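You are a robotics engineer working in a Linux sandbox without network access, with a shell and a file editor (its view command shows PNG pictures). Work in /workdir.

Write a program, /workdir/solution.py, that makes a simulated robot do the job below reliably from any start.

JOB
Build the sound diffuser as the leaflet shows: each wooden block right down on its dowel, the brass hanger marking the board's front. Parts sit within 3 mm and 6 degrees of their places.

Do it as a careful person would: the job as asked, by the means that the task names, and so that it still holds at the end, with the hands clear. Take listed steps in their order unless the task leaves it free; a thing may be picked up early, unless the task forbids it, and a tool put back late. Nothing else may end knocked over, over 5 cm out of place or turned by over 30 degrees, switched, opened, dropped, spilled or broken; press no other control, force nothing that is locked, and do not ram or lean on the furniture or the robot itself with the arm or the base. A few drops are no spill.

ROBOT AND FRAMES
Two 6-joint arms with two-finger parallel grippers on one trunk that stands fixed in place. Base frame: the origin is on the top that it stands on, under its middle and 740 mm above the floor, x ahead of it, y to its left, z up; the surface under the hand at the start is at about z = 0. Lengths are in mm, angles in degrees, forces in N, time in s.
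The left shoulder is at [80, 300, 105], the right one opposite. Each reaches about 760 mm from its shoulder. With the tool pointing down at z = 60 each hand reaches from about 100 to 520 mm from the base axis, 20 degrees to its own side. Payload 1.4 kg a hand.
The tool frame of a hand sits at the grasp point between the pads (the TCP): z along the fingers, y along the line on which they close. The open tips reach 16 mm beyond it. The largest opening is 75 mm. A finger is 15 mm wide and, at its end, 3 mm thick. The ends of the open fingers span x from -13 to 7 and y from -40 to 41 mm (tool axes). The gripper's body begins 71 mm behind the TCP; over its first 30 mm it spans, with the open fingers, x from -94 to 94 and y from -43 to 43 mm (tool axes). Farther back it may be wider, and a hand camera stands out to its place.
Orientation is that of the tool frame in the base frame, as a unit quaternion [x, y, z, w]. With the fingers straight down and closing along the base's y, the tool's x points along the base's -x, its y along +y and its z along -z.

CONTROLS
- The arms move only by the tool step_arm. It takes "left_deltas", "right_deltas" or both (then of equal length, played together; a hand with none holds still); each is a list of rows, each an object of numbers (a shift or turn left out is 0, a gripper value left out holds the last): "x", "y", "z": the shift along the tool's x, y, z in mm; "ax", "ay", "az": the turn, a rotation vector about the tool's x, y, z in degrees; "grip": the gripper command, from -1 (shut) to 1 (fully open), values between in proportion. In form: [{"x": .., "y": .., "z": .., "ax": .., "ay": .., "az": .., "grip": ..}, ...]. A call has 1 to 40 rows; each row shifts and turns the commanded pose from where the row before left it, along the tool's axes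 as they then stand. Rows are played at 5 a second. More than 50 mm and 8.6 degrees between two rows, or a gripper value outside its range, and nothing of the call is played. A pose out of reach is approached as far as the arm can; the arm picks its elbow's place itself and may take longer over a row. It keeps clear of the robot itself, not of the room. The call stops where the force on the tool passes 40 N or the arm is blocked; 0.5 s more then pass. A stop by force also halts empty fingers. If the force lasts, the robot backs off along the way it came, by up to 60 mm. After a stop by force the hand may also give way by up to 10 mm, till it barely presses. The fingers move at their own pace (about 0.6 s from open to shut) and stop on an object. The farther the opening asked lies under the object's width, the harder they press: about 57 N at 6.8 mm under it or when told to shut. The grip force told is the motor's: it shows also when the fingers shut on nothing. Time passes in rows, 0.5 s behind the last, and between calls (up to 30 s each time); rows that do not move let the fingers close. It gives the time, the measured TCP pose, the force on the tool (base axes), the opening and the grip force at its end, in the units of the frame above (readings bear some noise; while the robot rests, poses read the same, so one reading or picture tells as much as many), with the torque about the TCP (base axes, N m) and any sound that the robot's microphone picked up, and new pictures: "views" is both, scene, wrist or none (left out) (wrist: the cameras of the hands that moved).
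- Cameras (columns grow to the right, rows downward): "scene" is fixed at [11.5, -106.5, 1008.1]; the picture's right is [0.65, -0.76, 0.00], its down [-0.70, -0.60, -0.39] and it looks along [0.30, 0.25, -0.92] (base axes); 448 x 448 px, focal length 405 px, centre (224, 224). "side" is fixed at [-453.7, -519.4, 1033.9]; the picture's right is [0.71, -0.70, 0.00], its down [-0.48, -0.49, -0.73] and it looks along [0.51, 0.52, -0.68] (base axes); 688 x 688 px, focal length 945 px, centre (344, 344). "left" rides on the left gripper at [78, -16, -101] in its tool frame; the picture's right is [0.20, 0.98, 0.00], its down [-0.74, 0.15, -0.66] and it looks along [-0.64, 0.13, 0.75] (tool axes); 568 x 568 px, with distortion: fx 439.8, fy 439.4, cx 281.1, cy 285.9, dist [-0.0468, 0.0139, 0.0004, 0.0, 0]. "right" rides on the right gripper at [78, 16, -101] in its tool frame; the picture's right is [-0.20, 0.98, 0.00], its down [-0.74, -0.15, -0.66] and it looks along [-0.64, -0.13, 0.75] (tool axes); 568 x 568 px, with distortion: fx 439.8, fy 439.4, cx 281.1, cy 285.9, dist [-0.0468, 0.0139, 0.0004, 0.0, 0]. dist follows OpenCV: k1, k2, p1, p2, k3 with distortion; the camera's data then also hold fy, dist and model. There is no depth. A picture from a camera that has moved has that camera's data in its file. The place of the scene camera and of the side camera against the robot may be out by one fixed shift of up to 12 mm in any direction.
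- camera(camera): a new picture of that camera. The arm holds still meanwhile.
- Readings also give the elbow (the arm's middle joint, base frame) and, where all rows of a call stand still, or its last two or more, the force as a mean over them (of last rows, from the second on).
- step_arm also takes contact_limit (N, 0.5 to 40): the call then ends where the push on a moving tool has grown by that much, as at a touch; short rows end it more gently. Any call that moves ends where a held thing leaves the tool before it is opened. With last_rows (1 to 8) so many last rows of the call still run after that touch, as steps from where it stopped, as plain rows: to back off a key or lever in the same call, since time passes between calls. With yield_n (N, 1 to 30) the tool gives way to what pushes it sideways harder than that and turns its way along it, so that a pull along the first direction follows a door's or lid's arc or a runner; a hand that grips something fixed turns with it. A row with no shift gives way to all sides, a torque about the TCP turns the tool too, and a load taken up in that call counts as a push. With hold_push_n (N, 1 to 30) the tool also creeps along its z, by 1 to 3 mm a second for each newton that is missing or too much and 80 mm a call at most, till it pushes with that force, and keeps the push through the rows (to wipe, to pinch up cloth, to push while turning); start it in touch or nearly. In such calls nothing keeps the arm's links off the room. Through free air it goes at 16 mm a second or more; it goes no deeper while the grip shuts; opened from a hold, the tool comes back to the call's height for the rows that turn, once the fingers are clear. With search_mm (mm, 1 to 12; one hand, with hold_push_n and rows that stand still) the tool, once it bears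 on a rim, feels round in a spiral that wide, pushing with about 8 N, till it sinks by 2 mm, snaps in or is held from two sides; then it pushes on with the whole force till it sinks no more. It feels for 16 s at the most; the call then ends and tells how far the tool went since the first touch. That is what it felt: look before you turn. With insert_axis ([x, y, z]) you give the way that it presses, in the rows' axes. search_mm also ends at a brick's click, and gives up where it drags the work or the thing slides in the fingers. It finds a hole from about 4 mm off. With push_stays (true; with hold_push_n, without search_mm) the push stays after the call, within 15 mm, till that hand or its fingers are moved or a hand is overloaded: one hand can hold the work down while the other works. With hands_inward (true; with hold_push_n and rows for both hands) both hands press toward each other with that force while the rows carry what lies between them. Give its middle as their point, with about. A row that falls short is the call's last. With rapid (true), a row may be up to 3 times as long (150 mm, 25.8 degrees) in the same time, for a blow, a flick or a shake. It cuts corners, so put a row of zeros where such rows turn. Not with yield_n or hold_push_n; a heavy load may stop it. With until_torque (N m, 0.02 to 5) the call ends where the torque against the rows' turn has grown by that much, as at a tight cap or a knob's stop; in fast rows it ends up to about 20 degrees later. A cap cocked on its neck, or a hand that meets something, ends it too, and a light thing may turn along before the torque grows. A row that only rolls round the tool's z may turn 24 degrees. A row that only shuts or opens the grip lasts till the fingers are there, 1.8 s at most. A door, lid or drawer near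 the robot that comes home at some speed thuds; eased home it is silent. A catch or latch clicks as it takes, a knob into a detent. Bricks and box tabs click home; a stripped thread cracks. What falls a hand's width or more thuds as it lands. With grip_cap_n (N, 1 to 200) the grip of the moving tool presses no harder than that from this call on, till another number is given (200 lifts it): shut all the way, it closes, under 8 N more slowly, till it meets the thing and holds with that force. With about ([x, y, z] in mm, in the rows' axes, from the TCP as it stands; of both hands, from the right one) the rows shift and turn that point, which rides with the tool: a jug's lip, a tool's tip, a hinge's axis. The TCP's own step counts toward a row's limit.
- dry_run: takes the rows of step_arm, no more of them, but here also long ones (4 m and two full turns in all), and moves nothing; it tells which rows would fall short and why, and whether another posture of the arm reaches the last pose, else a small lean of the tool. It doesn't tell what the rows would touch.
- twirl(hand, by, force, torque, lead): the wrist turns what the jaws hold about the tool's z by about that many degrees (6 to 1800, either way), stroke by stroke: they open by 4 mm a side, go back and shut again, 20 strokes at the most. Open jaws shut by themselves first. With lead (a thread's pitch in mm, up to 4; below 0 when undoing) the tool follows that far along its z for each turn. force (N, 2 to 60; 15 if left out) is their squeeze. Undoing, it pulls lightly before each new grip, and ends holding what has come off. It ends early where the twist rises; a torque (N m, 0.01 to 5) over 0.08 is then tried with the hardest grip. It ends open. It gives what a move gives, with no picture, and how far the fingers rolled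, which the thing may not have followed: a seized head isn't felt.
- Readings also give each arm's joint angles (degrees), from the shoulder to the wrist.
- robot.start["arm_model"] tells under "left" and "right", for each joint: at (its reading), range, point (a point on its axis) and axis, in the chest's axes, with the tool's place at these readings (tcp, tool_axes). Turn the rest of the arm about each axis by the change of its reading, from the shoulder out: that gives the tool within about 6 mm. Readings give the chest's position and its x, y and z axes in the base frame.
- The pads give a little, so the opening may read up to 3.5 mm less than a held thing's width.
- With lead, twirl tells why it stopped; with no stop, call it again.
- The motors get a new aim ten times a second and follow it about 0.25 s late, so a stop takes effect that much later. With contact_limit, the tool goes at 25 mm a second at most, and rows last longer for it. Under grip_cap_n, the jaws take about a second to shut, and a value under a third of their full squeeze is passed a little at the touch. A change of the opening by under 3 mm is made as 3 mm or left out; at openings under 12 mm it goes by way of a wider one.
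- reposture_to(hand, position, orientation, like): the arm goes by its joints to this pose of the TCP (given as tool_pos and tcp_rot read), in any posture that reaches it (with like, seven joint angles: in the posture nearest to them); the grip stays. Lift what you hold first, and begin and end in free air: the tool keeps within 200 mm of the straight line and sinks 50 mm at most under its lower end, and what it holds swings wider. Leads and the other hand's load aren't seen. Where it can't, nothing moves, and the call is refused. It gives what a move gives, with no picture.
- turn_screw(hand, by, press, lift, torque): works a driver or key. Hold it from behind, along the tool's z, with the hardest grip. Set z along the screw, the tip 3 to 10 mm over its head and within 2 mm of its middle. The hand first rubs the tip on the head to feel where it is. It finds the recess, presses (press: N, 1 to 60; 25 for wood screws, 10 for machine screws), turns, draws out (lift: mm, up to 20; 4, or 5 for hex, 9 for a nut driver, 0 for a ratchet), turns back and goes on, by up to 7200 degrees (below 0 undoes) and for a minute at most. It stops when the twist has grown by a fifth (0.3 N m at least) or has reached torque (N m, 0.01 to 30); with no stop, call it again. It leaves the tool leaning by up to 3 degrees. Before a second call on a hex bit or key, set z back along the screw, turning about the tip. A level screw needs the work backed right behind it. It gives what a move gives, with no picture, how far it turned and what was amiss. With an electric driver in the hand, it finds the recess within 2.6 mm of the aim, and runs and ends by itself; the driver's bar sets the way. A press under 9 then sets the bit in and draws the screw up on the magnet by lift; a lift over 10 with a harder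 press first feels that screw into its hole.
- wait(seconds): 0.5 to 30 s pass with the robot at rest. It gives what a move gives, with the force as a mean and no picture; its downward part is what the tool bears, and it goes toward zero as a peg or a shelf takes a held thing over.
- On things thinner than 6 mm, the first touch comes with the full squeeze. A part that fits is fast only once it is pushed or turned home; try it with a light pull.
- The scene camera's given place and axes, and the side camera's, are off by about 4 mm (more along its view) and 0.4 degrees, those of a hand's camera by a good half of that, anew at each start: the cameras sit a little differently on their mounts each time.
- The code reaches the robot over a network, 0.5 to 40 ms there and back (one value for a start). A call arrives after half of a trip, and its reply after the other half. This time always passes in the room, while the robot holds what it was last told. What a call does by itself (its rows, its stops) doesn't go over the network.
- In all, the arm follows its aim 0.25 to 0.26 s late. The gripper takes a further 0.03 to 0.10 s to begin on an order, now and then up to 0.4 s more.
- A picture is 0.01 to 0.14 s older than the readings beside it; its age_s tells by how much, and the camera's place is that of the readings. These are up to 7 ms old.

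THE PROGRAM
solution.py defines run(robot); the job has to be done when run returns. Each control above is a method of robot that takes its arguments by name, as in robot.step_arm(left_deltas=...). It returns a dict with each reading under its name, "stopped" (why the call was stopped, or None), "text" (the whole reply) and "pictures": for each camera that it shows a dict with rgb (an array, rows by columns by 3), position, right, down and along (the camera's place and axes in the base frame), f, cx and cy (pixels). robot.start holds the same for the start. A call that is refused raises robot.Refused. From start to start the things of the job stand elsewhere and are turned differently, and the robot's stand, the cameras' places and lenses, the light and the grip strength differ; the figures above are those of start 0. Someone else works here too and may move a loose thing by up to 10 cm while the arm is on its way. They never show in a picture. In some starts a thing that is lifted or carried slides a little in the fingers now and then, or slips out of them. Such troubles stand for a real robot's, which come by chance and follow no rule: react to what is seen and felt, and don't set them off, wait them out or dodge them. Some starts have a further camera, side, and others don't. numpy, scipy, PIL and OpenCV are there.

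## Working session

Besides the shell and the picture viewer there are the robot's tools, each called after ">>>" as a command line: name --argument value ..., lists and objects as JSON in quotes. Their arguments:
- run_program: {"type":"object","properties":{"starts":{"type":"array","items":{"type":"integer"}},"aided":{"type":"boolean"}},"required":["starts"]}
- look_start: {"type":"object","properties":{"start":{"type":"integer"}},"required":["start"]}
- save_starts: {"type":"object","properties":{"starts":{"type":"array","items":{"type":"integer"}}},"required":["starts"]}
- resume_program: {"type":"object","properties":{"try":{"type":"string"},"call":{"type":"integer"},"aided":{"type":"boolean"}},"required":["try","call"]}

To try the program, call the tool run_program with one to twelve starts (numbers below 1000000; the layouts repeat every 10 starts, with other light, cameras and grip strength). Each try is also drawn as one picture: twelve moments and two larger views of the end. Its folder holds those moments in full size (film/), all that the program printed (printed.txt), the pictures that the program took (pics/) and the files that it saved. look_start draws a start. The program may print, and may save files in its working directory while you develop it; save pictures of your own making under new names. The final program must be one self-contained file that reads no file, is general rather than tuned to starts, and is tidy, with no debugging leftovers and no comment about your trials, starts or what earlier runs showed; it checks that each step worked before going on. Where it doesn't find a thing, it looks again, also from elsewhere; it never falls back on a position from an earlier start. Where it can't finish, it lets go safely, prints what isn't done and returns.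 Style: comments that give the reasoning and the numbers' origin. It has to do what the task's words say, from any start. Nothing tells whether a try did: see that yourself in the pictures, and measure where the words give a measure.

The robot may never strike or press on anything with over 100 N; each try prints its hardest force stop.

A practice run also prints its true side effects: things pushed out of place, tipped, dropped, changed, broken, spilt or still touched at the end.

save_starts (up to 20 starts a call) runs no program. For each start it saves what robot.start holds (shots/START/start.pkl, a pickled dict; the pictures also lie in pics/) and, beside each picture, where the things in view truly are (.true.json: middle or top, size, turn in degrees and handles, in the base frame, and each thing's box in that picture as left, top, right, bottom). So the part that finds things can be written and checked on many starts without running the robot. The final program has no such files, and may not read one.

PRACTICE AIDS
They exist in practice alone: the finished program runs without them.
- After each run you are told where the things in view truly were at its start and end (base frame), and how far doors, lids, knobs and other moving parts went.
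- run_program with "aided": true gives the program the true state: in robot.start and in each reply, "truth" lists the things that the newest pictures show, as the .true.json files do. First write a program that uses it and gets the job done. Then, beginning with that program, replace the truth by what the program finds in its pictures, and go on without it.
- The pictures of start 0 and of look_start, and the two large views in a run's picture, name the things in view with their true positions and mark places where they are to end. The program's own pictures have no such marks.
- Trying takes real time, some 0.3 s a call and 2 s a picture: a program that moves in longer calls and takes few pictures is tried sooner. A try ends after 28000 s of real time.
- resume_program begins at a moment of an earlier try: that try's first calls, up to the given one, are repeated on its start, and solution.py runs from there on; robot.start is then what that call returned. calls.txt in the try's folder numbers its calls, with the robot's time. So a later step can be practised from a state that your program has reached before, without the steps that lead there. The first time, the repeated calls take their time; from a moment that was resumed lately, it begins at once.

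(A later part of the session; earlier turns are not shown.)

>>> run_program --starts '[200,201,202,203,204,205,206,207,208,209,210,211]'

```text
start 200: the program ran to its end; ended at 426 s after 409 calls; force stops 0; side effects: none; picture: runs/017_start200/film.png
truly, at the start (base frame, mm): diffuser board middle [327.0, 102.0, 16.0], turned -92.0 degrees; white diffuser block middle [221.0, 234.0, 13.0], turned -77.0 degrees; white diffuser block middle [321.0, -105.0, 13.0], turned -80.0 degrees; white diffuser block middle [146.0, 224.0, 13.0], turned -73.0 degrees; red diffuser block middle [159.0, -12.0, 24.0], turned -94.0 degrees; white diffuser block middle [315.0, 224.0, 13.0], turned -93.0 degrees; red diffuser block middle [312.0, -30.0, 24.0], turned -108.0 degrees; blue diffuser block middle [299.0, 285.0, 34.0], turned -76.0 degrees; red diffuser block middle [181.0, -68.0, 24.0], turned -93.0 degrees; blue diffuser block middle [385.0, 221.0, 34.0], turned -90.0 degrees; black diffuser block middle [376.0, -47.0, 45.0], turned -111.0 degrees; blue diffuser block middle [412.0, 322.0, 34.0], turned -63.0 degrees; black diffuser block middle [387.0, -121.0, 45.0], turned -110.0 degrees; blue diffuser block middle [448.0, 246.0, 34.0], turned -81.0 degrees; black diffuser block middle [455.0, -70.0, 45.0], turned -78.0 degrees; orange knob middle [415.0, 410.0, 9.0], turned -180.0 degrees
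truly, at the end (base frame, mm): diffuser board middle [327.0, 102.0, 16.0], turned -92.0 degrees; white diffuser block middle [319.0, 84.0, 31.0], turned -92.0 degrees; white diffuser block middle [284.0, 122.0, 31.0], turned -92.0 degrees; white diffuser block middle [358.0, 155.0, 31.0], turned 178.0 degrees; red diffuser block middle [282.0, 49.0, 42.0], turned -92.0 degrees; white diffuser block middle [390.0, 46.0, 31.0], turned -92.0 degrees; red diffuser block middle [321.0, 157.0, 42.0], turned -92.0 degrees; blue diffuser block middle [318.0, 48.0, 52.0], turned -93.0 degrees; red diffuser block middle [393.0, 118.0, 42.0], turned -92.0 degrees; blue diffuser block middle [357.0, 119.0, 52.0], turned -91.0 degrees; black diffuser block middle [354.0, 47.0, 63.0], turned -93.0 degrees; blue diffuser block middle [391.0, 82.0, 52.0], turned -93.0 degrees; black diffuser block middle [394.0, 154.0, 63.0], turned 178.0 degrees; blue diffuser block middle [283.0, 85.0, 52.0], turned 178.0 degrees; black diffuser block middle [320.0, 121.0, 63.0], turned -2.0 degrees; white piano key middle [304.0, 422.0, 8.0], turned -89.0 degrees
#108 Looking again: the blue block is not where it was
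#409 Done: every block is on its dowel.

start 201: the program ran to its end; ended at 475 s after 399 calls; force stops 0; side effects: none; picture: runs/017_start201/film.png
truly, at the start (base frame, mm): diffuser board middle [368.0, 74.0, 16.0], turned -96.0 degrees; white diffuser block middle [222.0, 121.0, 13.0], turned -65.0 degrees; white diffuser block middle [138.0, 47.0, 13.0], turned -126.0 degrees; white diffuser block middle [184.0, 249.0, 13.0], turned -100.0 degrees; red diffuser block middle [167.0, -32.0, 24.0], turned -110.0 degrees; white diffuser block middle [275.0, 210.0, 13.0], turned -65.0 degrees; red diffuser block middle [332.0, -57.0, 24.0], turned -94.0 degrees; blue diffuser block middle [320.0, 290.0, 34.0], turned -78.0 degrees; red diffuser block middle [262.0, -119.0, 24.0], turned -64.0 degrees; blue diffuser block middle [378.0, 226.0, 34.0], turned -106.0 degrees; black diffuser block middle [400.0, -63.0, 45.0], turned -95.0 degrees; blue diffuser block middle [447.0, 287.0, 34.0], turned -112.0 degrees; black diffuser block middle [385.0, -124.0, 45.0], turned -79.0 degrees; blue diffuser block middle [455.0, 221.0, 34.0], turned -92.0 degrees; black diffuser block middle [456.0, -105.0, 45.0], turned -91.0 degrees; orange knob middle [415.0, 410.0, 9.0], turned -180.0 degrees
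truly, at the end (base frame, mm): diffuser board middle [368.0, 74.0, 16.0], turned -96.0 degrees; white diffuser block middle [427.0, 13.0, 31.0], turned -96.0 degrees; white diffuser block middle [359.0, 57.0, 31.0], turned -96.0 degrees; white diffuser block middle [403.0, 125.0, 31.0], turned -97.0 degrees; red diffuser block middle [319.0, 25.0, 42.0], turned -6.0 degrees; white diffuser block middle [327.0, 97.0, 31.0], turned -6.0 degrees; red diffuser block middle [367.0, 129.0, 42.0], turned -96.0 degrees; blue diffuser block middle [399.0, 89.0, 52.0], turned -96.0 degrees; red diffuser block middle [435.0, 85.0, 42.0], turned -6.0 degrees; blue diffuser block middle [431.0, 49.0, 52.0], turned -96.0 degrees; black diffuser block middle [439.0, 121.0, 63.0], turned -96.0 degrees; blue diffuser block middle [323.0, 61.0, 52.0], turned 174.0 degrees; black diffuser block middle [391.0, 17.0, 63.0], turned -97.0 degrees; blue diffuser block middle [355.0, 21.0, 52.0], turned -97.0 degrees; black diffuser block middle [363.0, 93.0, 63.0], turned -6.0 degrees; white piano key middle [307.0, 371.0, 8.0], turned -91.0 degrees
#301 Looking again: the black block is not where it was
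#399 Done: every block is on its dowel.

start 202: the program ran to its end; ended at 480 s after 408 calls; force stops 0; side effects: none; picture: runs/017_start202/film.png
truly, at the start (base frame, mm): diffuser board middle [376.0, 98.0, 16.0], turned -95.0 degrees; white diffuser block middle [260.0, 233.0, 13.0], turned -91.0 degrees; white diffuser block middle [160.0, 62.0, 13.0], turned -158.0 degrees; white diffuser block middle [178.0, 196.0, 13.0], turned -52.0 degrees; red diffuser block middle [153.0, -9.0, 24.0], turned -90.0 degrees; white diffuser block middle [315.0, 221.0, 13.0], turned -87.0 degrees; red diffuser block middle [320.0, -36.0, 24.0], turned -104.0 degrees; blue diffuser block middle [331.0, 274.0, 34.0], turned -99.0 degrees; red diffuser block middle [297.0, -120.0, 24.0], turned -67.0 degrees; blue diffuser block middle [396.0, 236.0, 34.0], turned -97.0 degrees; black diffuser block middle [375.0, -66.0, 45.0], turned -87.0 degrees; blue diffuser block middle [441.0, 320.0, 34.0], turned -124.0 degrees; black diffuser block middle [385.0, -163.0, 45.0], turned -113.0 degrees; blue diffuser block middle [460.0, 238.0, 34.0], turned -87.0 degrees; black diffuser block middle [437.0, -102.0, 45.0], turned -104.0 degrees; orange knob middle [415.0, 410.0, 9.0], turned -180.0 degrees
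truly, at the end (base frame, mm): diffuser board middle [376.0, 98.0, 16.0], turned -95.0 degrees; white diffuser block middle [334.0, 119.0, 31.0], turned -94.0 degrees; white diffuser block middle [368.0, 80.0, 31.0], turned 175.0 degrees; white diffuser block middle [410.0, 150.0, 31.0], turned -5.0 degrees; red diffuser block middle [329.0, 47.0, 42.0], turned -5.0 degrees; white diffuser block middle [437.0, 38.0, 31.0], turned 175.0 degrees; red diffuser block middle [374.0, 153.0, 42.0], turned -5.0 degrees; blue diffuser block middle [365.0, 44.0, 52.0], turned 174.0 degrees; red diffuser block middle [443.0, 111.0, 42.0], turned -5.0 degrees; blue diffuser block middle [407.0, 113.0, 52.0], turned -95.0 degrees; black diffuser block middle [401.0, 41.0, 63.0], turned -6.0 degrees; blue diffuser block middle [332.0, 83.0, 52.0], turned 85.0 degrees; black diffuser block middle [371.0, 116.0, 63.0], turned -95.0 degrees; blue diffuser block middle [440.0, 74.0, 52.0], turned -95.0 degrees; black diffuser block middle [446.0, 147.0, 63.0], turned -96.0 degrees; white piano key middle [304.0, 422.0, 8.0], turned -89.0 degrees
#143 Looking again: the red block is not where it was
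#408 Done: every block is on its dowel.

start 203: the program ran to its end; ended at 437 s after 392 calls; force stops 0; side effects: none; picture: runs/017_start203/film.png
truly, at the start (base frame, mm): diffuser board middle [311.0, 87.0, 16.0], turned -93.0 degrees; white diffuser block middle [207.0, 224.0, 13.0], turned -88.0 degrees; white diffuser block middle [160.0, -4.0, 13.0], turned -110.0 degrees; white diffuser block middle [114.0, 155.0, 13.0], turned -128.0 degrees; red diffuser block middle [161.0, -72.0, 24.0], turned -74.0 degrees; white diffuser block middle [265.0, 232.0, 13.0], turned -79.0 degrees; red diffuser block middle [303.0, -53.0, 24.0], turned -97.0 degrees; blue diffuser block middle [328.0, 313.0, 34.0], turned -98.0 degrees; red diffuser block middle [311.0, -162.0, 24.0], turned -99.0 degrees; blue diffuser block middle [388.0, 211.0, 34.0], turned -99.0 degrees; black diffuser block middle [380.0, -37.0, 45.0], turned -97.0 degrees; blue diffuser block middle [428.0, 306.0, 34.0], turned -67.0 degrees; black diffuser block middle [384.0, -151.0, 45.0], turned -86.0 degrees; blue diffuser block middle [443.0, 211.0, 34.0], turned -86.0 degrees; black diffuser block middle [458.0, 20.0, 45.0], turned -100.0 degrees; orange knob middle [415.0, 410.0, 9.0], turned -180.0 degrees
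truly, at the end (base frame, mm): diffuser board middle [311.0, 87.0, 16.0], turned -93.0 degrees; white diffuser block middle [268.0, 107.0, 31.0], turned -94.0 degrees; white diffuser block middle [303.0, 69.0, 31.0], turned -94.0 degrees; white diffuser block middle [373.0, 28.0, 31.0], turned -92.0 degrees; red diffuser block middle [264.0, 35.0, 42.0], turned -93.0 degrees; white diffuser block middle [343.0, 140.0, 31.0], turned -93.0 degrees; red diffuser block middle [377.0, 101.0, 42.0], turned -94.0 degrees; blue diffuser block middle [341.0, 103.0, 52.0], turned 177.0 degrees; red diffuser block middle [307.0, 142.0, 42.0], turned -4.0 degrees; blue diffuser block middle [300.0, 33.0, 52.0], turned -94.0 degrees; black diffuser block middle [337.0, 31.0, 63.0], turned -94.0 degrees; blue diffuser block middle [266.0, 71.0, 52.0], turned 176.0 degrees; black diffuser block middle [305.0, 105.0, 63.0], turned -4.0 degrees; blue diffuser block middle [375.0, 65.0, 52.0], turned -93.0 degrees; black diffuser block middle [379.0, 137.0, 63.0], turned -94.0 degrees; white piano key middle [304.0, 422.0, 8.0], turned -89.0 degrees
#392 Done: every block is on its dowel.

start 204: the program ran to its end; ended at 430 s after 398 calls; force stops 0; side effects: none; picture: runs/017_start204/film.png
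truly, at the start (base frame, mm): diffuser board middle [349.0, 94.0, 16.0], turned -89.0 degrees; white diffuser block middle [227.0, 212.0, 13.0], turned -83.0 degrees; white diffuser block middle [215.0, -39.0, 13.0], turned -90.0 degrees; white diffuser block middle [237.0, 306.0, 13.0], turned -77.0 degrees; red diffuser block middle [150.0, -73.0, 24.0], turned -95.0 degrees; white diffuser block middle [283.0, 222.0, 13.0], turned -81.0 degrees; red diffuser block middle [311.0, -51.0, 24.0], turned -85.0 degrees; blue diffuser block middle [314.0, 297.0, 34.0], turned -86.0 degrees; red diffuser block middle [272.0, -125.0, 24.0], turned -99.0 degrees; blue diffuser block middle [404.0, 227.0, 34.0], turned -90.0 degrees; black diffuser block middle [383.0, -54.0, 45.0], turned -70.0 degrees; blue diffuser block middle [418.0, 289.0, 34.0], turned -69.0 degrees; black diffuser block middle [395.0, -138.0, 45.0], turned -64.0 degrees; blue diffuser block middle [459.0, 231.0, 34.0], turned -89.0 degrees; black diffuser block middle [453.0, -31.0, 45.0], turned -125.0 degrees; orange knob middle [415.0, 410.0, 9.0], turned -180.0 degrees
truly, at the end (base frame, mm): diffuser board middle [349.0, 94.0, 16.0], turned -89.0 degrees; white diffuser block middle [377.0, 149.0, 31.0], turned -179.0 degrees; white diffuser block middle [342.0, 76.0, 31.0], turned -89.0 degrees; white diffuser block middle [305.0, 112.0, 31.0], turned -89.0 degrees; red diffuser block middle [306.0, 39.0, 42.0], turned 0.0 degrees; white diffuser block middle [415.0, 41.0, 31.0], turned -89.0 degrees; red diffuser block middle [414.0, 113.0, 42.0], turned -89.0 degrees; blue diffuser block middle [342.0, 40.0, 52.0], turned -89.0 degrees; red diffuser block middle [341.0, 148.0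, 42.0], turned 1.0 degrees; blue diffuser block middle [378.0, 113.0, 52.0], turned -89.0 degrees; black diffuser block middle [379.0, 40.0, 63.0], turned 1.0 degrees; blue diffuser block middle [306.0, 75.0, 52.0], turned -89.0 degrees; black diffuser block middle [413.0, 149.0, 63.0], turned 1.0 degrees; blue diffuser block middle [414.0, 77.0, 52.0], turned -89.0 degrees; black diffuser block middle [341.0, 112.0, 63.0], turned -90.0 degrees; white piano key middle [304.0, 422.0, 8.0], turned -89.0 degrees
#398 Done: every block is on its dowel.

start 205: the program ran to its end; ended at 562 s after 461 calls; force stops 0; side effects: none; picture: runs/017_start205/film.png
truly, at the start (base frame, mm): diffuser board middle [363.0, 38.0, 16.0], turned -90.0 degrees; white diffuser block middle [203.0, 132.0, 13.0], turned -123.0 degrees; white diffuser block middle [241.0, -108.0, 13.0], turned -94.0 degrees; white diffuser block middle [197.0, 225.0, 13.0], turned -64.0 degrees; red diffuser block middle [134.0, -48.0, 24.0], turned -57.0 degrees; white diffuser block middle [303.0, 178.0, 13.0], turned -91.0 degrees; red diffuser block middle [221.0, 8.0, 24.0], turned 31.0 degrees; blue diffuser block middle [300.0, 234.0, 34.0], turned -82.0 degrees; red diffuser block middle [320.0, -103.0, 24.0], turned -66.0 degrees; blue diffuser block middle [373.0, 170.0, 34.0], turned -88.0 degrees; black diffuser block middle [384.0, -98.0, 45.0], turned -78.0 degrees; blue diffuser block middle [408.0, 264.0, 34.0], turned -121.0 degrees; black diffuser block middle [381.0, -208.0, 45.0], turned -71.0 degrees; blue diffuser block middle [462.0, 204.0, 34.0], turned -87.0 degrees; black diffuser block middle [452.0, -138.0, 45.0], turned -84.0 degrees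; orange knob middle [415.0, 360.0, 9.0], turned -180.0 degrees
truly, at the end (base frame, mm): diffuser board middle [363.0, 38.0, 16.0], turned -90.0 degrees; white diffuser block middle [392.0, 92.0, 31.0], turned -89.0 degrees; white diffuser block middle [356.0, 20.0, 31.0], turned -90.0 degrees; white diffuser block middle [319.0, 56.0, 31.0], turned -90.0 degrees; red diffuser block middle [356.0, 93.0, 42.0], turned 1.0 degrees; white diffuser block middle [428.0, -16.0, 31.0], turned -90.0 degrees; red diffuser block middle [320.0, -17.0, 42.0], turned -180.0 degrees; blue diffuser block middle [392.0, 56.0, 52.0], turned -90.0 degrees; red diffuser block middle [428.0, 56.0, 42.0], turned -90.0 degrees; blue diffuser block middle [428.0, 20.0, 52.0], turned -90.0 degrees; black diffuser block middle [428.0, 93.0, 63.0], turned 0.0 degrees; blue diffuser block middle [356.0, -16.0, 52.0], turned 90.0 degrees; black diffuser block middle [392.0, -16.0, 63.0], turned -90.0 degrees; blue diffuser block middle [319.0, 20.0, 52.0], turned 180.0 degrees; black diffuser block middle [356.0, 56.0, 63.0], turned -90.0 degrees; white piano key middle [304.0, 372.0, 8.0], turned -89.0 degrees
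#31 Looking again: something has been moved
#169 Looking again: the red block is not where it was
#461 Done: every block is on its dowel.

start 206: the program ran to its end; ended at 501 s after 421 calls; force stops 0; side effects: none; picture: runs/017_start206/film.png
truly, at the start (base frame, mm): diffuser board middle [288.0, 48.0, 16.0], turned -86.0 degrees; white diffuser block middle [140.0, 154.0, 13.0], turned -79.0 degrees; white diffuser block middle [129.0, -23.0, 13.0], turned -113.0 degrees; white diffuser block middle [192.0, 237.0, 13.0], turned -92.0 degrees; red diffuser block middle [96.0, -83.0, 24.0], turned -83.0 degrees; white diffuser block middle [207.0, 180.0, 13.0], turned -114.0 degrees; red diffuser block middle [252.0, -105.0, 24.0], turned -67.0 degrees; blue diffuser block middle [279.0, 250.0, 34.0], turned -71.0 degrees; red diffuser block middle [344.0, -160.0, 24.0], turned -93.0 degrees; blue diffuser block middle [329.0, 187.0, 34.0], turned -93.0 degrees; black diffuser block middle [343.0, -100.0, 45.0], turned -33.0 degrees; blue diffuser block middle [344.0, 271.0, 34.0], turned -105.0 degrees; black diffuser block middle [406.0, -168.0, 45.0], turned -79.0 degrees; blue diffuser block middle [426.0, 86.0, 34.0], turned -80.0 degrees; black diffuser block middle [412.0, -80.0, 45.0], turned -73.0 degrees; orange knob middle [365.0, 360.0, 9.0], turned -180.0 degrees
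truly, at the end (base frame, mm): diffuser board middle [288.0, 48.0, 16.0], turned -86.0 degrees; white diffuser block middle [244.0, 63.0, 31.0], turned 94.0 degrees; white diffuser block middle [313.0, 104.0, 31.0], turned -86.0 degrees; white diffuser block middle [357.0, -2.0, 31.0], turned -176.0 degrees; red diffuser block middle [248.0, -9.0, 42.0], turned -86.0 degrees; white diffuser block middle [282.0, 29.0, 31.0], turned -86.0 degrees; red diffuser block middle [352.0, 70.0, 42.0], turned 3.0 degrees; blue diffuser block middle [354.0, 34.0, 52.0], turned -176.0 degrees; red diffuser block middle [277.0, 102.0, 42.0], turned -177.0 degrees; blue diffuser block middle [316.0, 68.0, 52.0], turned -86.0 degrees; black diffuser block middle [320.0, -4.0, 63.0], turned -86.0 degrees; blue diffuser block middle [246.0, 27.0, 52.0], turned 94.0 degrees; black diffuser block middle [350.0, 106.0, 63.0], turned -87.0 degrees; blue diffuser block middle [284.0, -7.0, 52.0], turned -176.0 degrees; black diffuser block middle [280.0, 66.0, 63.0], turned -86.0 degrees; white piano key middle [254.0, 372.0, 8.0], turned -89.0 degrees
#421 Done: every block is on its dowel.

start 207: the program ran to its end; ended at 530 s after 447 calls; force stops 0; side effects: none; picture: runs/017_start207/film.png
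truly, at the start (base frame, mm): diffuser board middle [379.0, 83.0, 16.0], turned -96.0 degrees; white diffuser block middle [210.0, 231.0, 13.0], turned -107.0 degrees; white diffuser block middle [312.0, -107.0, 13.0], turned -92.0 degrees; white diffuser block middle [157.0, 164.0, 13.0], turned -63.0 degrees; red diffuser block middle [126.0, -37.0, 24.0], turned -54.0 degrees; white diffuser block middle [234.0, 96.0, 13.0], turned -96.0 degrees; red diffuser block middle [311.0, -41.0, 24.0], turned -90.0 degrees; blue diffuser block middle [310.0, 313.0, 34.0], turned -85.0 degrees; red diffuser block middle [329.0, -166.0, 24.0], turned -127.0 degrees; blue diffuser block middle [369.0, 222.0, 34.0], turned -81.0 degrees; black diffuser block middle [383.0, -54.0, 45.0], turned -91.0 degrees; blue diffuser block middle [411.0, 306.0, 34.0], turned -88.0 degrees; black diffuser block middle [423.0, -145.0, 45.0], turned -74.0 degrees; blue diffuser block middle [479.0, 250.0, 34.0], turned -77.0 degrees; black diffuser block middle [466.0, -59.0, 45.0], turned -103.0 degrees; orange knob middle [415.0, 410.0, 9.0], turned -180.0 degrees
truly, at the end (base frame, mm): diffuser board middle [379.0, 83.0, 16.0], turned -96.0 degrees; white diffuser block middle [439.0, 22.0, 31.0], turned 84.0 degrees; white diffuser block middle [338.0, 105.0, 31.0], turned -96.0 degrees; white diffuser block middle [370.0, 65.0, 31.0], turned 84.0 degrees; red diffuser block middle [331.0, 32.0, 42.0], turned -96.0 degrees; white diffuser block middle [413.0, 134.0, 31.0], turned -96.0 degrees; red diffuser block middle [377.0, 138.0, 42.0], turned -96.0 degrees; blue diffuser block middle [443.0, 58.0, 52.0], turned -96.0 degrees; red diffuser block middle [446.0, 94.0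, 42.0], turned -96.0 degrees; blue diffuser block middle [367.0, 29.0, 52.0], turned -96.0 degrees; black diffuser block middle [403.0, 26.0, 63.0], turned -95.0 degrees; blue diffuser block middle [410.0, 98.0, 52.0], turned -96.0 degrees; black diffuser block middle [449.0, 130.0, 63.0], turned -5.0 degrees; blue diffuser block middle [334.0, 69.0, 52.0], turned 175.0 degrees; black diffuser block middle [374.0, 101.0, 63.0], turned -96.0 degrees; white piano key middle [304.0, 422.0, 8.0], turned -89.0 degrees
#72 Looking again: the white block is not where it was
#89 Looking again: something has been moved
#99 Looking again: something has been moved
#136 Looking again: there is no free way
#447 Done: every block is on its dowel.

start 208: the program ran to its end; ended at 521 s after 447 calls; force stops 0; side effects: none; picture: runs/017_start208/film.png
truly, at the start (base frame, mm): diffuser board middle [296.0, 41.0, 16.0], turned -86.0 degrees; white diffuser block middle [200.0, 180.0, 13.0], turned -103.0 degrees; white diffuser block middle [249.0, -120.0, 13.0], turned -81.0 degrees; white diffuser block middle [265.0, 188.0, 13.0], turned -80.0 degrees; red diffuser block middle [126.0, -76.0, 24.0], turned -113.0 degrees; white diffuser block middle [371.0, 176.0, 13.0], turned 109.0 degrees; red diffuser block middle [319.0, -105.0, 24.0], turned -20.0 degrees; blue diffuser block middle [323.0, 236.0, 34.0], turned -104.0 degrees; red diffuser block middle [367.0, -184.0, 24.0], turned -58.0 degrees; blue diffuser block middle [464.0, 97.0, 34.0], turned -95.0 degrees; black diffuser block middle [389.0, -105.0, 45.0], turned -106.0 degrees; blue diffuser block middle [414.0, 247.0, 34.0], turned -97.0 degrees; black diffuser block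 middle [449.0, -163.0, 45.0], turned -115.0 degrees; blue diffuser block middle [438.0, 171.0, 34.0], turned 111.0 degrees; black diffuser block middle [488.0, -37.0, 45.0], turned -108.0 degrees; orange knob middle [415.0, 360.0, 9.0], turned -180.0 degrees
truly, at the end (base frame, mm): diffuser board middle [296.0, 41.0, 16.0], turned -86.0 degrees; white diffuser block middle [291.0, 22.0, 31.0], turned 5.0 degrees; white diffuser block middle [321.0, 97.0, 31.0], turned -85.0 degrees; white diffuser block middle [252.0, 55.0, 31.0], turned -86.0 degrees; red diffuser block middle [257.0, -17.0, 42.0], turned 4.0 degrees; white diffuser block middle [366.0, -9.0, 31.0], turned -176.0 degrees; red diffuser block middle [361.0, 64.0, 42.0], turned 94.0 degrees; blue diffuser block middle [293.0, -14.0, 52.0], turned 95.0 degrees; red diffuser block middle [285.0, 95.0, 42.0], turned -86.0 degrees; blue diffuser block middle [324.0, 61.0, 52.0], turned -86.0 degrees; black diffuser block middle [288.0, 58.0, 63.0], turned -176.0 degrees; blue diffuser block middle [255.0, 19.0, 52.0], turned 93.0 degrees; black diffuser block middle [330.0, -11.0, 63.0], turned -175.0 degrees; blue diffuser block middle [363.0, 28.0, 52.0], turned 94.0 degrees; black diffuser block middle [358.0, 100.0, 63.0], turned -175.0 degrees; white piano key middle [309.0, 423.0, 8.0], turned -90.0 degrees
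#31 Looking again: something has been moved
#39 Looking again: the white block is not where it was
#447 Done: every block is on its dowel.

start 209: the program ran to its end; ended at 466 s after 401 calls; force stops 0; side effects: none; picture: runs/017_start209/film.png
truly, at the start (base frame, mm): diffuser board middle [366.0, 84.0, 16.0], turned -87.0 degrees; white diffuser block middle [248.0, 236.0, 13.0], turned -96.0 degrees; white diffuser block middle [210.0, -14.0, 13.0], turned -72.0 degrees; white diffuser block middle [118.0, 167.0, 13.0], turned -52.0 degrees; red diffuser block middle [128.0, -52.0, 24.0], turned -75.0 degrees; white diffuser block middle [214.0, 164.0, 13.0], turned -99.0 degrees; red diffuser block middle [181.0, 89.0, 24.0], turned -60.0 degrees; blue diffuser block middle [328.0, 288.0, 34.0], turned -84.0 degrees; red diffuser block middle [305.0, -150.0, 24.0], turned -86.0 degrees; blue diffuser block middle [391.0, 225.0, 34.0], turned -100.0 degrees; black diffuser block middle [390.0, -48.0, 45.0], turned -96.0 degrees; blue diffuser block middle [420.0, 332.0, 34.0], turned -117.0 degrees; black diffuser block middle [493.0, -116.0, 45.0], turned -105.0 degrees; blue diffuser block middle [449.0, 272.0, 34.0], turned -79.0 degrees; black diffuser block middle [371.0, -103.0, 45.0], turned -82.0 degrees; orange knob middle [415.0, 410.0, 9.0], turned -180.0 degrees
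truly, at the end (base frame, mm): diffuser board middle [366.0, 84.0, 16.0], turned -87.0 degrees; white diffuser block middle [392.0, 140.0, 31.0], turned -88.0 degrees; white diffuser block middle [322.0, 100.0, 31.0], turned 93.0 degrees; white diffuser block middle [434.0, 33.0, 31.0], turned 93.0 degrees; red diffuser block middle [326.0, 28.0, 42.0], turned -88.0 degrees; white diffuser block middle [360.0, 66.0, 31.0], turned -87.0 degrees; red diffuser block middle [430.0, 105.0, 42.0], turned -87.0 degrees; blue diffuser block middle [395.0, 104.0, 52.0], turned -87.0 degrees; red diffuser block middle [356.0, 138.0, 42.0], turned -87.0 degrees; blue diffuser block middle [361.0, 30.0, 52.0], turned -177.0 degrees; black diffuser block middle [398.0, 31.0, 63.0], turned 3.0 degrees; blue diffuser block middle [324.0, 64.0, 52.0], turned 93.0 degrees; black diffuser block middle [358.0, 102.0, 63.0], turned -87.0 degrees; blue diffuser block middle [433.0, 69.0, 52.0], turned -88.0 degrees; black diffuser block middle [428.0, 142.0, 63.0], turned -176.0 degrees; white piano key middle [304.0, 422.0, 8.0], turned -89.0 degrees
#401 Done: every block is on its dowel.

start 210: the program ran to its end; ended at 495 s after 441 calls; force stops 0; side effects: none; picture: runs/017_start210/film.png
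truly, at the start (base frame, mm): diffuser board middle [327.0, 102.0, 16.0], turned -92.0 degrees; white diffuser block middle [221.0, 234.0, 13.0], turned -77.0 degrees; white diffuser block middle [321.0, -105.0, 13.0], turned -80.0 degrees; white diffuser block middle [146.0, 224.0, 13.0], turned -73.0 degrees; red diffuser block middle [159.0, -12.0, 24.0], turned -94.0 degrees; white diffuser block middle [315.0, 224.0, 13.0], turned -93.0 degrees; red diffuser block middle [312.0, -30.0, 24.0], turned -108.0 degrees; blue diffuser block middle [299.0, 285.0, 34.0], turned -76.0 degrees; red diffuser block middle [181.0, -68.0, 24.0], turned -93.0 degrees; blue diffuser block middle [385.0, 221.0, 34.0], turned -90.0 degrees; black diffuser block middle [376.0, -47.0, 45.0], turned -111.0 degrees; blue diffuser block middle [412.0, 322.0, 34.0], turned -63.0 degrees; black diffuser block middle [387.0, -121.0, 45.0], turned -110.0 degrees; blue diffuser block middle [448.0, 246.0, 34.0], turned -81.0 degrees; black diffuser block middle [455.0, -70.0, 45.0], turned -78.0 degrees; orange knob middle [415.0, 410.0, 9.0], turned -180.0 degrees
truly, at the end (base frame, mm): diffuser board middle [327.0, 102.0, 16.0], turned -92.0 degrees; white diffuser block middle [319.0, 84.0, 31.0], turned 178.0 degrees; white diffuser block middle [284.0, 122.0, 31.0], turned -92.0 degrees; white diffuser block middle [358.0, 156.0, 31.0], turned 178.0 degrees; red diffuser block middle [281.0, 49.0, 42.0], turned -3.0 degrees; white diffuser block middle [390.0, 46.0, 31.0], turned 178.0 degrees; red diffuser block middle [322.0, 157.0, 42.0], turned -2.0 degrees; blue diffuser block middle [391.0, 82.0, 52.0], turned -92.0 degrees; red diffuser block middle [393.0, 118.0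, 42.0], turned -92.0 degrees; blue diffuser block middle [317.0, 48.0, 52.0], turned -93.0 degrees; black diffuser block middle [354.0, 47.0, 63.0], turned -93.0 degrees; blue diffuser block middle [283.0, 85.0, 52.0], turned 175.0 degrees; black diffuser block middle [394.0, 154.0, 63.0], turned 178.0 degrees; blue diffuser block middle [357.0, 119.0, 52.0], turned -93.0 degrees; black diffuser block middle [320.0, 121.0, 63.0], turned -3.0 degrees; white piano key middle [307.0, 371.0, 8.0], turned -91.0 degrees
#70 Looking again: something has been moved
#441 Done: every block is on its dowel.

start 211: the program ran to its end; ended at 475 s after 413 calls; force stops 0; side effects: none; picture: runs/017_start211/film.png
truly, at the start (base frame, mm): diffuser board middle [368.0, 74.0, 16.0], turned -96.0 degrees; white diffuser block middle [222.0, 121.0, 13.0], turned -65.0 degrees; white diffuser block middle [138.0, 47.0, 13.0], turned -126.0 degrees; white diffuser block middle [184.0, 249.0, 13.0], turned -100.0 degrees; red diffuser block middle [167.0, -32.0, 24.0], turned -110.0 degrees; white diffuser block middle [275.0, 210.0, 13.0], turned -65.0 degrees; red diffuser block middle [332.0, -57.0, 24.0], turned -94.0 degrees; blue diffuser block middle [320.0, 290.0, 34.0], turned -78.0 degrees; red diffuser block middle [262.0, -119.0, 24.0], turned -64.0 degrees; blue diffuser block middle [378.0, 226.0, 34.0], turned -106.0 degrees; black diffuser block middle [400.0, -63.0, 45.0], turned -95.0 degrees; blue diffuser block middle [447.0, 287.0, 34.0], turned -112.0 degrees; black diffuser block middle [385.0, -124.0, 45.0], turned -79.0 degrees; blue diffuser block middle [455.0, 221.0, 34.0], turned -92.0 degrees; black diffuser block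 middle [456.0, -105.0, 45.0], turned -91.0 degrees; orange knob middle [415.0, 410.0, 9.0], turned -180.0 degrees
truly, at the end (base frame, mm): diffuser board middle [368.0, 74.0, 16.0], turned -96.0 degrees; white diffuser block middle [403.0, 125.0, 31.0], turned 173.0 degrees; white diffuser block middle [427.0, 13.0, 31.0], turned -96.0 degrees; white diffuser block middle [359.0, 57.0, 31.0], turned 83.0 degrees; red diffuser block middle [319.0, 25.0, 42.0], turned -6.0 degrees; white diffuser block middle [327.0, 97.0, 31.0], turned -6.0 degrees; red diffuser block middle [367.0, 129.0, 42.0], turned -96.0 degrees; blue diffuser block middle [399.0, 89.0, 52.0], turned -96.0 degrees; red diffuser block middle [435.0, 85.0, 42.0], turned -6.0 degrees; blue diffuser block middle [431.0, 49.0, 52.0], turned -96.0 degrees; black diffuser block middle [439.0, 121.0, 63.0], turned -96.0 degrees; blue diffuser block middle [323.0, 61.0, 52.0], turned 173.0 degrees; black diffuser block middle [363.0, 93.0, 63.0], turned -5.0 degrees; blue diffuser block middle [355.0, 21.0, 52.0], turned -97.0 degrees; black diffuser block middle [391.0, 17.0, 63.0], turned 174.0 degrees; white piano key middle [304.0, 422.0, 8.0], turned -89.0 degrees
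#413 Done: every block is on its dowel.
```

```bash
cd /workdir; ls runs/017_start207 | grep -v "^look\|^found"; awk '/#6[6-9] /{p=1} /#14[6-9] /{p=0} p' runs/017_start207/trace.txt | grep -v "^  #[0-9]* t.* n[123] \|press" | cut -c1-230
```

```text
calls.txt
film
film.png
log.pkl
pics
printed.txt
solution.py
states.pkl
trace.txt
  #67 look 567 0.86 fits 1 jump [ 0.5 -0.3 -0.2 -0.1 -0.1  0. ]
     anchor white(1, 0) ax[-0.  -0.2 10. ] stray hk 44 0.96 [-0.  -0.1 -0.1  1.1 -0.1  0. ]
MOVE white[197. 233.  13.] left lean 8 lift 36 ease 13 9 (3, 1) w35 cpu 0.9 dry 0/2
  #71 t106.6 l n12 [208.7 238.4  65.8] F [0.6 0.5 1.9] w 50.3   
  #72 look 164 0.51 fits 5 jump [ 0.4  0.5  1.1 -0.1 -0.   0. ] LOST white[197. 233.  13.]
  #72 search 4.0s ['white[231. 270.  13.]'] all
     anchor white[197. 233.  13.] 52 0.08 [0. 0. 0. 0. 0. 0.]
>>> Looking again: the white block is not where it was
  #74 t120.0 l n29 [294.4 395.  153. ] F [-1.  -0.2 -1. ] w 50.3   
  #75 check _736/0.78 d81/0.88 d81/0.85 d81/0.88 u96/0.86 u96/0.91 u96/0.87 u96/0.88 i66/0.78 a111/0.83 a111/0.78 a111/0.83 i66/0.23 [-0.2 -0.7  0.3] LOST white[231. 270.  13.]
LOOKOUT [245.3 291.4  17.5] 1 ('left', array([183.3, 291.4, 155.3]), 0)
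  #78 t134.6 l n6 [198.5 288.2 155.4] F [2.5 0.7 2.3] w 75.1   
  #79 look 254 0.80 fits 1 jump [-0.2 -1.3  0.6 -0.1 -0.2 -0.1]
  #79 search 0.9s ['white[247. 290.  13.]'] all
MOVE white[ 301. -107.   13.] right lean 24 lift 36 ease 9 8 (3, 1) w35 cpu 0.9 dry 2/4
  #85 t138.5 l n6 [288.6 397.7 155.7] F [-3.4 -1.7 -2.8] w 75.1   
  #87 t144.2 r n25 [ 312.6 -112.7   67.9] F [0.5 0.1 2.6] w 50.0   
  #88 look 593 0.71 fits 1 jump [ 0.3  0.9  1.3  0.2 -0.3 -0.1]
     anchor white[ 300. -106.   13.] 44 0.82 [-0.8  1.1  0.1 -0.  -0.   1. ]
  #89 check _737/0.78 d81/0.87 d60/0.83 d0/0.00 u96/0.86 u96/0.91 u96/0.87 u96/0.89 i0/0.00 a111/0.85 a27/0.20 a70/0.78 i66/0.78 [-0.2 -0.6  0.2] LOST black[ 411. -145.   45.]
>>> Looking again: something has been moved
  #91 t150.6 r n25 [ 294.6 -398.6  150.2] F [ 3.5 -1.1  1. ] w 50.0   
  #92 check _737/0.78 d81/0.88 d81/0.85 d81/0.88 u96/0.87 u96/0.90 u96/0.87 u96/0.88 i66/0.76 a111/0.85 a111/0.77 a111/0.83 i66/0.79 [-0.2 -0.6  0.2]
MOVE white[ 300. -106.   13.] left lean 32 lift 36 ease 9 10 (3, 1) w35 cpu 0.9 dry 2/4
  #98 t157.1 l n21 [ 313.1 -100.5   59.8] F [ 1.2 -1.5  0.6] w 50.0   
  #99 look 562 0.66 fits 1 jump [ 1.4  1.7 -2.6  0.7 -0.   0.1] LOST red[ 317. -164.   23.]
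     anchor white[ 299. -106.   13.] 52 0.79 [-0.9 -0.8  0.1  0.   0.  -0.5]
>>> Looking again: something has been moved
  #101 t162.7 l n23 [293.2 397.9 154.2] F [ 2.  -0.1  1.1] w 50.0   
  #102 check _736/0.78 d81/0.88 d81/0.84 u96/0.86 u96/0.91 u96/0.87 u96/0.89 i66/0.75 a111/0.84 a111/0.81 a111/0.83 i66/0.79 [-0.2 -0.5  0.2]
LOOKOUT [ 318.8 -166.2   23.5] 1 ('right', array([ 265.1, -197.2,  155.4]), 30)
  #105 t174.4 r n11 [ 276.  -195.5  156.1] F [4.7 0.9 3. ] w 75.1   
  #106 look 357 0.79 fits 1 jump [-1.8  0.   0.6  0.   0.1  0. ]
  #106 search 0.8s ['red[ 317. -164.   24.]'] all
MOVE white[ 300. -106.   13.] right lean 32 lift 36 ease 9 10 (3, 1) w35 cpu 0.9 dry 2/4
  #112 t179.2 r n10 [ 306.  -102.2   65.1] F [-1.  -0.5  2.2] w 50.0   
  #113 look 416 0.76 fits 1 jump [-0.2  0.8 -0.8  0.1 -0.   0. ]
     anchor white[ 300. -106.   13.] 52 0.83 [ 0.3  0.   0.  -0.   0.  -0.3]
  #114 check _736/0.78 d81/0.88 d43/0.84 u96/0.86 u96/0.91 u96/0.87 u96/0.89 i0/0.00 a111/0.83 a94/0.90 a54/0.80 i66/0.79 d0/0.00 [-0.2 -0.4  0.2]
  #119 t187.4 r n15 [326.6 106.3  81. ] F [2.  3.8 1.4] w 34.0   
  #120 look 588 0.73 fits 1 jump [ 0.9  0.1 -1.4 -0.2  0.2 -0.1] load 30 0.86 [ 0.7  0.2 13.1 -0.1 33.1 -0.4]
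  #129 look 679 0.70 fits 1 jump [ 0.2 -0.1  0.5  0.1 -0.2  0. ]
     anchor white(3, 1) ax[ 0.1 -0.  10. ] stray hk 44 0.92 [-0.3  0.2  0.2 -0.   0.5 -0.4]
MOVE white[247. 290.  13.] left lean 24 lift 36 ease 12 7 (0, 3) w35 cpu 0.4 dry 3/3
  #134 t201.4 r n21 [ 294.8 -401.1  153.5] F [1.7 0.1 0.4] w 46.2   
>>> Looking again: there is no free way
  #139 check _777/0.79 d81/0.88 d81/0.86 u96/0.86 u96/0.90 u96/0.87 u96/0.88 a111/0.84 a111/0.79 a111/0.83 i66/0.79 d81/0.85 [ 0.  -0.2  0.1]
MOVE white[247. 290.  13.] left lean -16 lift 36 ease 7 6 (0, 3) w35 cpu 0.5 dry 2/4
  #145 t209.5 l n26 [257.  289.2  67.9] F [-0.3 -1.1  1.6] w 50.0   
```

```bash
cd /workdir; for s in 205 208 210; do echo == $s; grep -B2 -A8 "something has" runs/017_start$s/trace.txt | grep -v "^  #[0-9]* t" | cut -c1-230; done
```

```text
== 205
     anchor white[232. -92.  13.] 66 0.81 [ 0.3 -0.5  0.  -0.  -0.   0.4]
  #31 check _600/0.76 d0/0.00 d81/0.91 d81/0.91 u96/0.87 u96/0.87 u96/0.89 u96/0.93 i66/0.93 i0/0.00 i66/0.77 i66/0.85 a17/0.94 a89/0.94 a34/0.37 [-0.2  0.1 -0. ] LOST black[375. -82.  44.]
>>> Looking again: something has been moved
  #34 check _654/0.79 d81/0.93 d81/0.90 d81/0.89 u96/0.87 u96/0.87 u96/0.89 u96/0.93 i66/0.93 i66/0.87 i66/0.79 i66/0.85 a111/0.92 a100/0.93 a111/0.85 [-0.2  0.1 -0. ]
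MOVE white[232. -92.  13.] left lean 8 lift 36 ease 13 10 (2, 2) w35 cpu 2.0 dry 0/2
  #39 look 140 0.82 fits 2 jump [ 0.   2.  -3.7  0.4  0.1  0. ]
     anchor white[232. -93.  13.] 52 0.84 [-0.5 -0.7  0.1  0.  -0.  -0.4]
  #40 check _336/0.78 d0/0.00 d44/0.91 d81/0.91 u96/0.86 u96/0.86 u96/0.90 u96/0.93 i26/0.95 i0/0.00 i0/0.00 i0/0.00 a4/0.00 a100/0.96 a34/0.69 [-0.5  0.2 -0.7]
== 208
     anchor white[ 236. -128.   13.] 52 0.87 [-0.4  0.2  0.  -0.  -0.  -0.7]
  #31 check _639/0.72 d0/0.00 d0/0.00 d81/0.73 u96/0.90 u96/0.80 u96/0.90 u96/0.89 i66/0.94 i0/0.00 i66/0.69 i66/0.79 a81/0.92 a86/0.31 a111/0.80 [-0.2  0.   0.1] LOST black[ 377. -113.   44.]
>>> Looking again: something has been moved
  #34 check _654/0.73 d81/0.86 d81/0.87 d81/0.73 u96/0.90 u96/0.83 u96/0.90 u96/0.89 i66/0.94 i66/0.84 i66/0.69 i66/0.79 a110/0.95 a111/0.78 a111/0.76 [-0.1 -0.   0.1]
MOVE white[188. 173.  13.] left lean 8 lift 36 ease 13 10 (3, 1) w35 cpu 2.0 dry 0/2
  #39 look 352 0.61 fits 5 jump [-1.1 -1.9  0.  -0.1  0.  -0. ] LOST white[188. 173.  13.]
  #39 search 0.8s ['white[138. 162.  13.]'] all
     anchor white[188. 173.  13.] 66 0.04 [0. 0. 0. 0. 0. 0.]
>>> Looking again: the white block is not where it was
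== 210
  #70 look 441 0.72 fits 1 jump [ 1.1  2.1 -2.1  0.6  0.1  0. ] LOST red[297. -26.  23.]
     anchor white[ 306. -101.   13.] 52 0.82 [-0.2  0.6  0.1  0.  -0.   0.4]
>>> Looking again: something has been moved
  #73 check _779/0.78 d81/0.92 d81/0.92 u96/0.94 u93/0.91 u96/0.91 u96/0.86 i66/0.86 i66/0.75 a111/0.87 a111/0.79 a111/0.82 [-0.  -0.3 -0. ]
LOOKOUT [252.3  -3.8  23.5] 1 ('left', array([221.3,  49.9, 155.3]), -60)
  #77 look 609 0.87 fits 1 jump [ 0.4  1.   1.3 -0.1 -0.1  0.2]
  #77 search 0.9s ['red[251.  -3.  24.]'] all
MOVE white[ 306. -101.   13.] right lean 24 lift 36 ease 13 10 (3, 1) w35 cpu 0.8 dry 1/2
```

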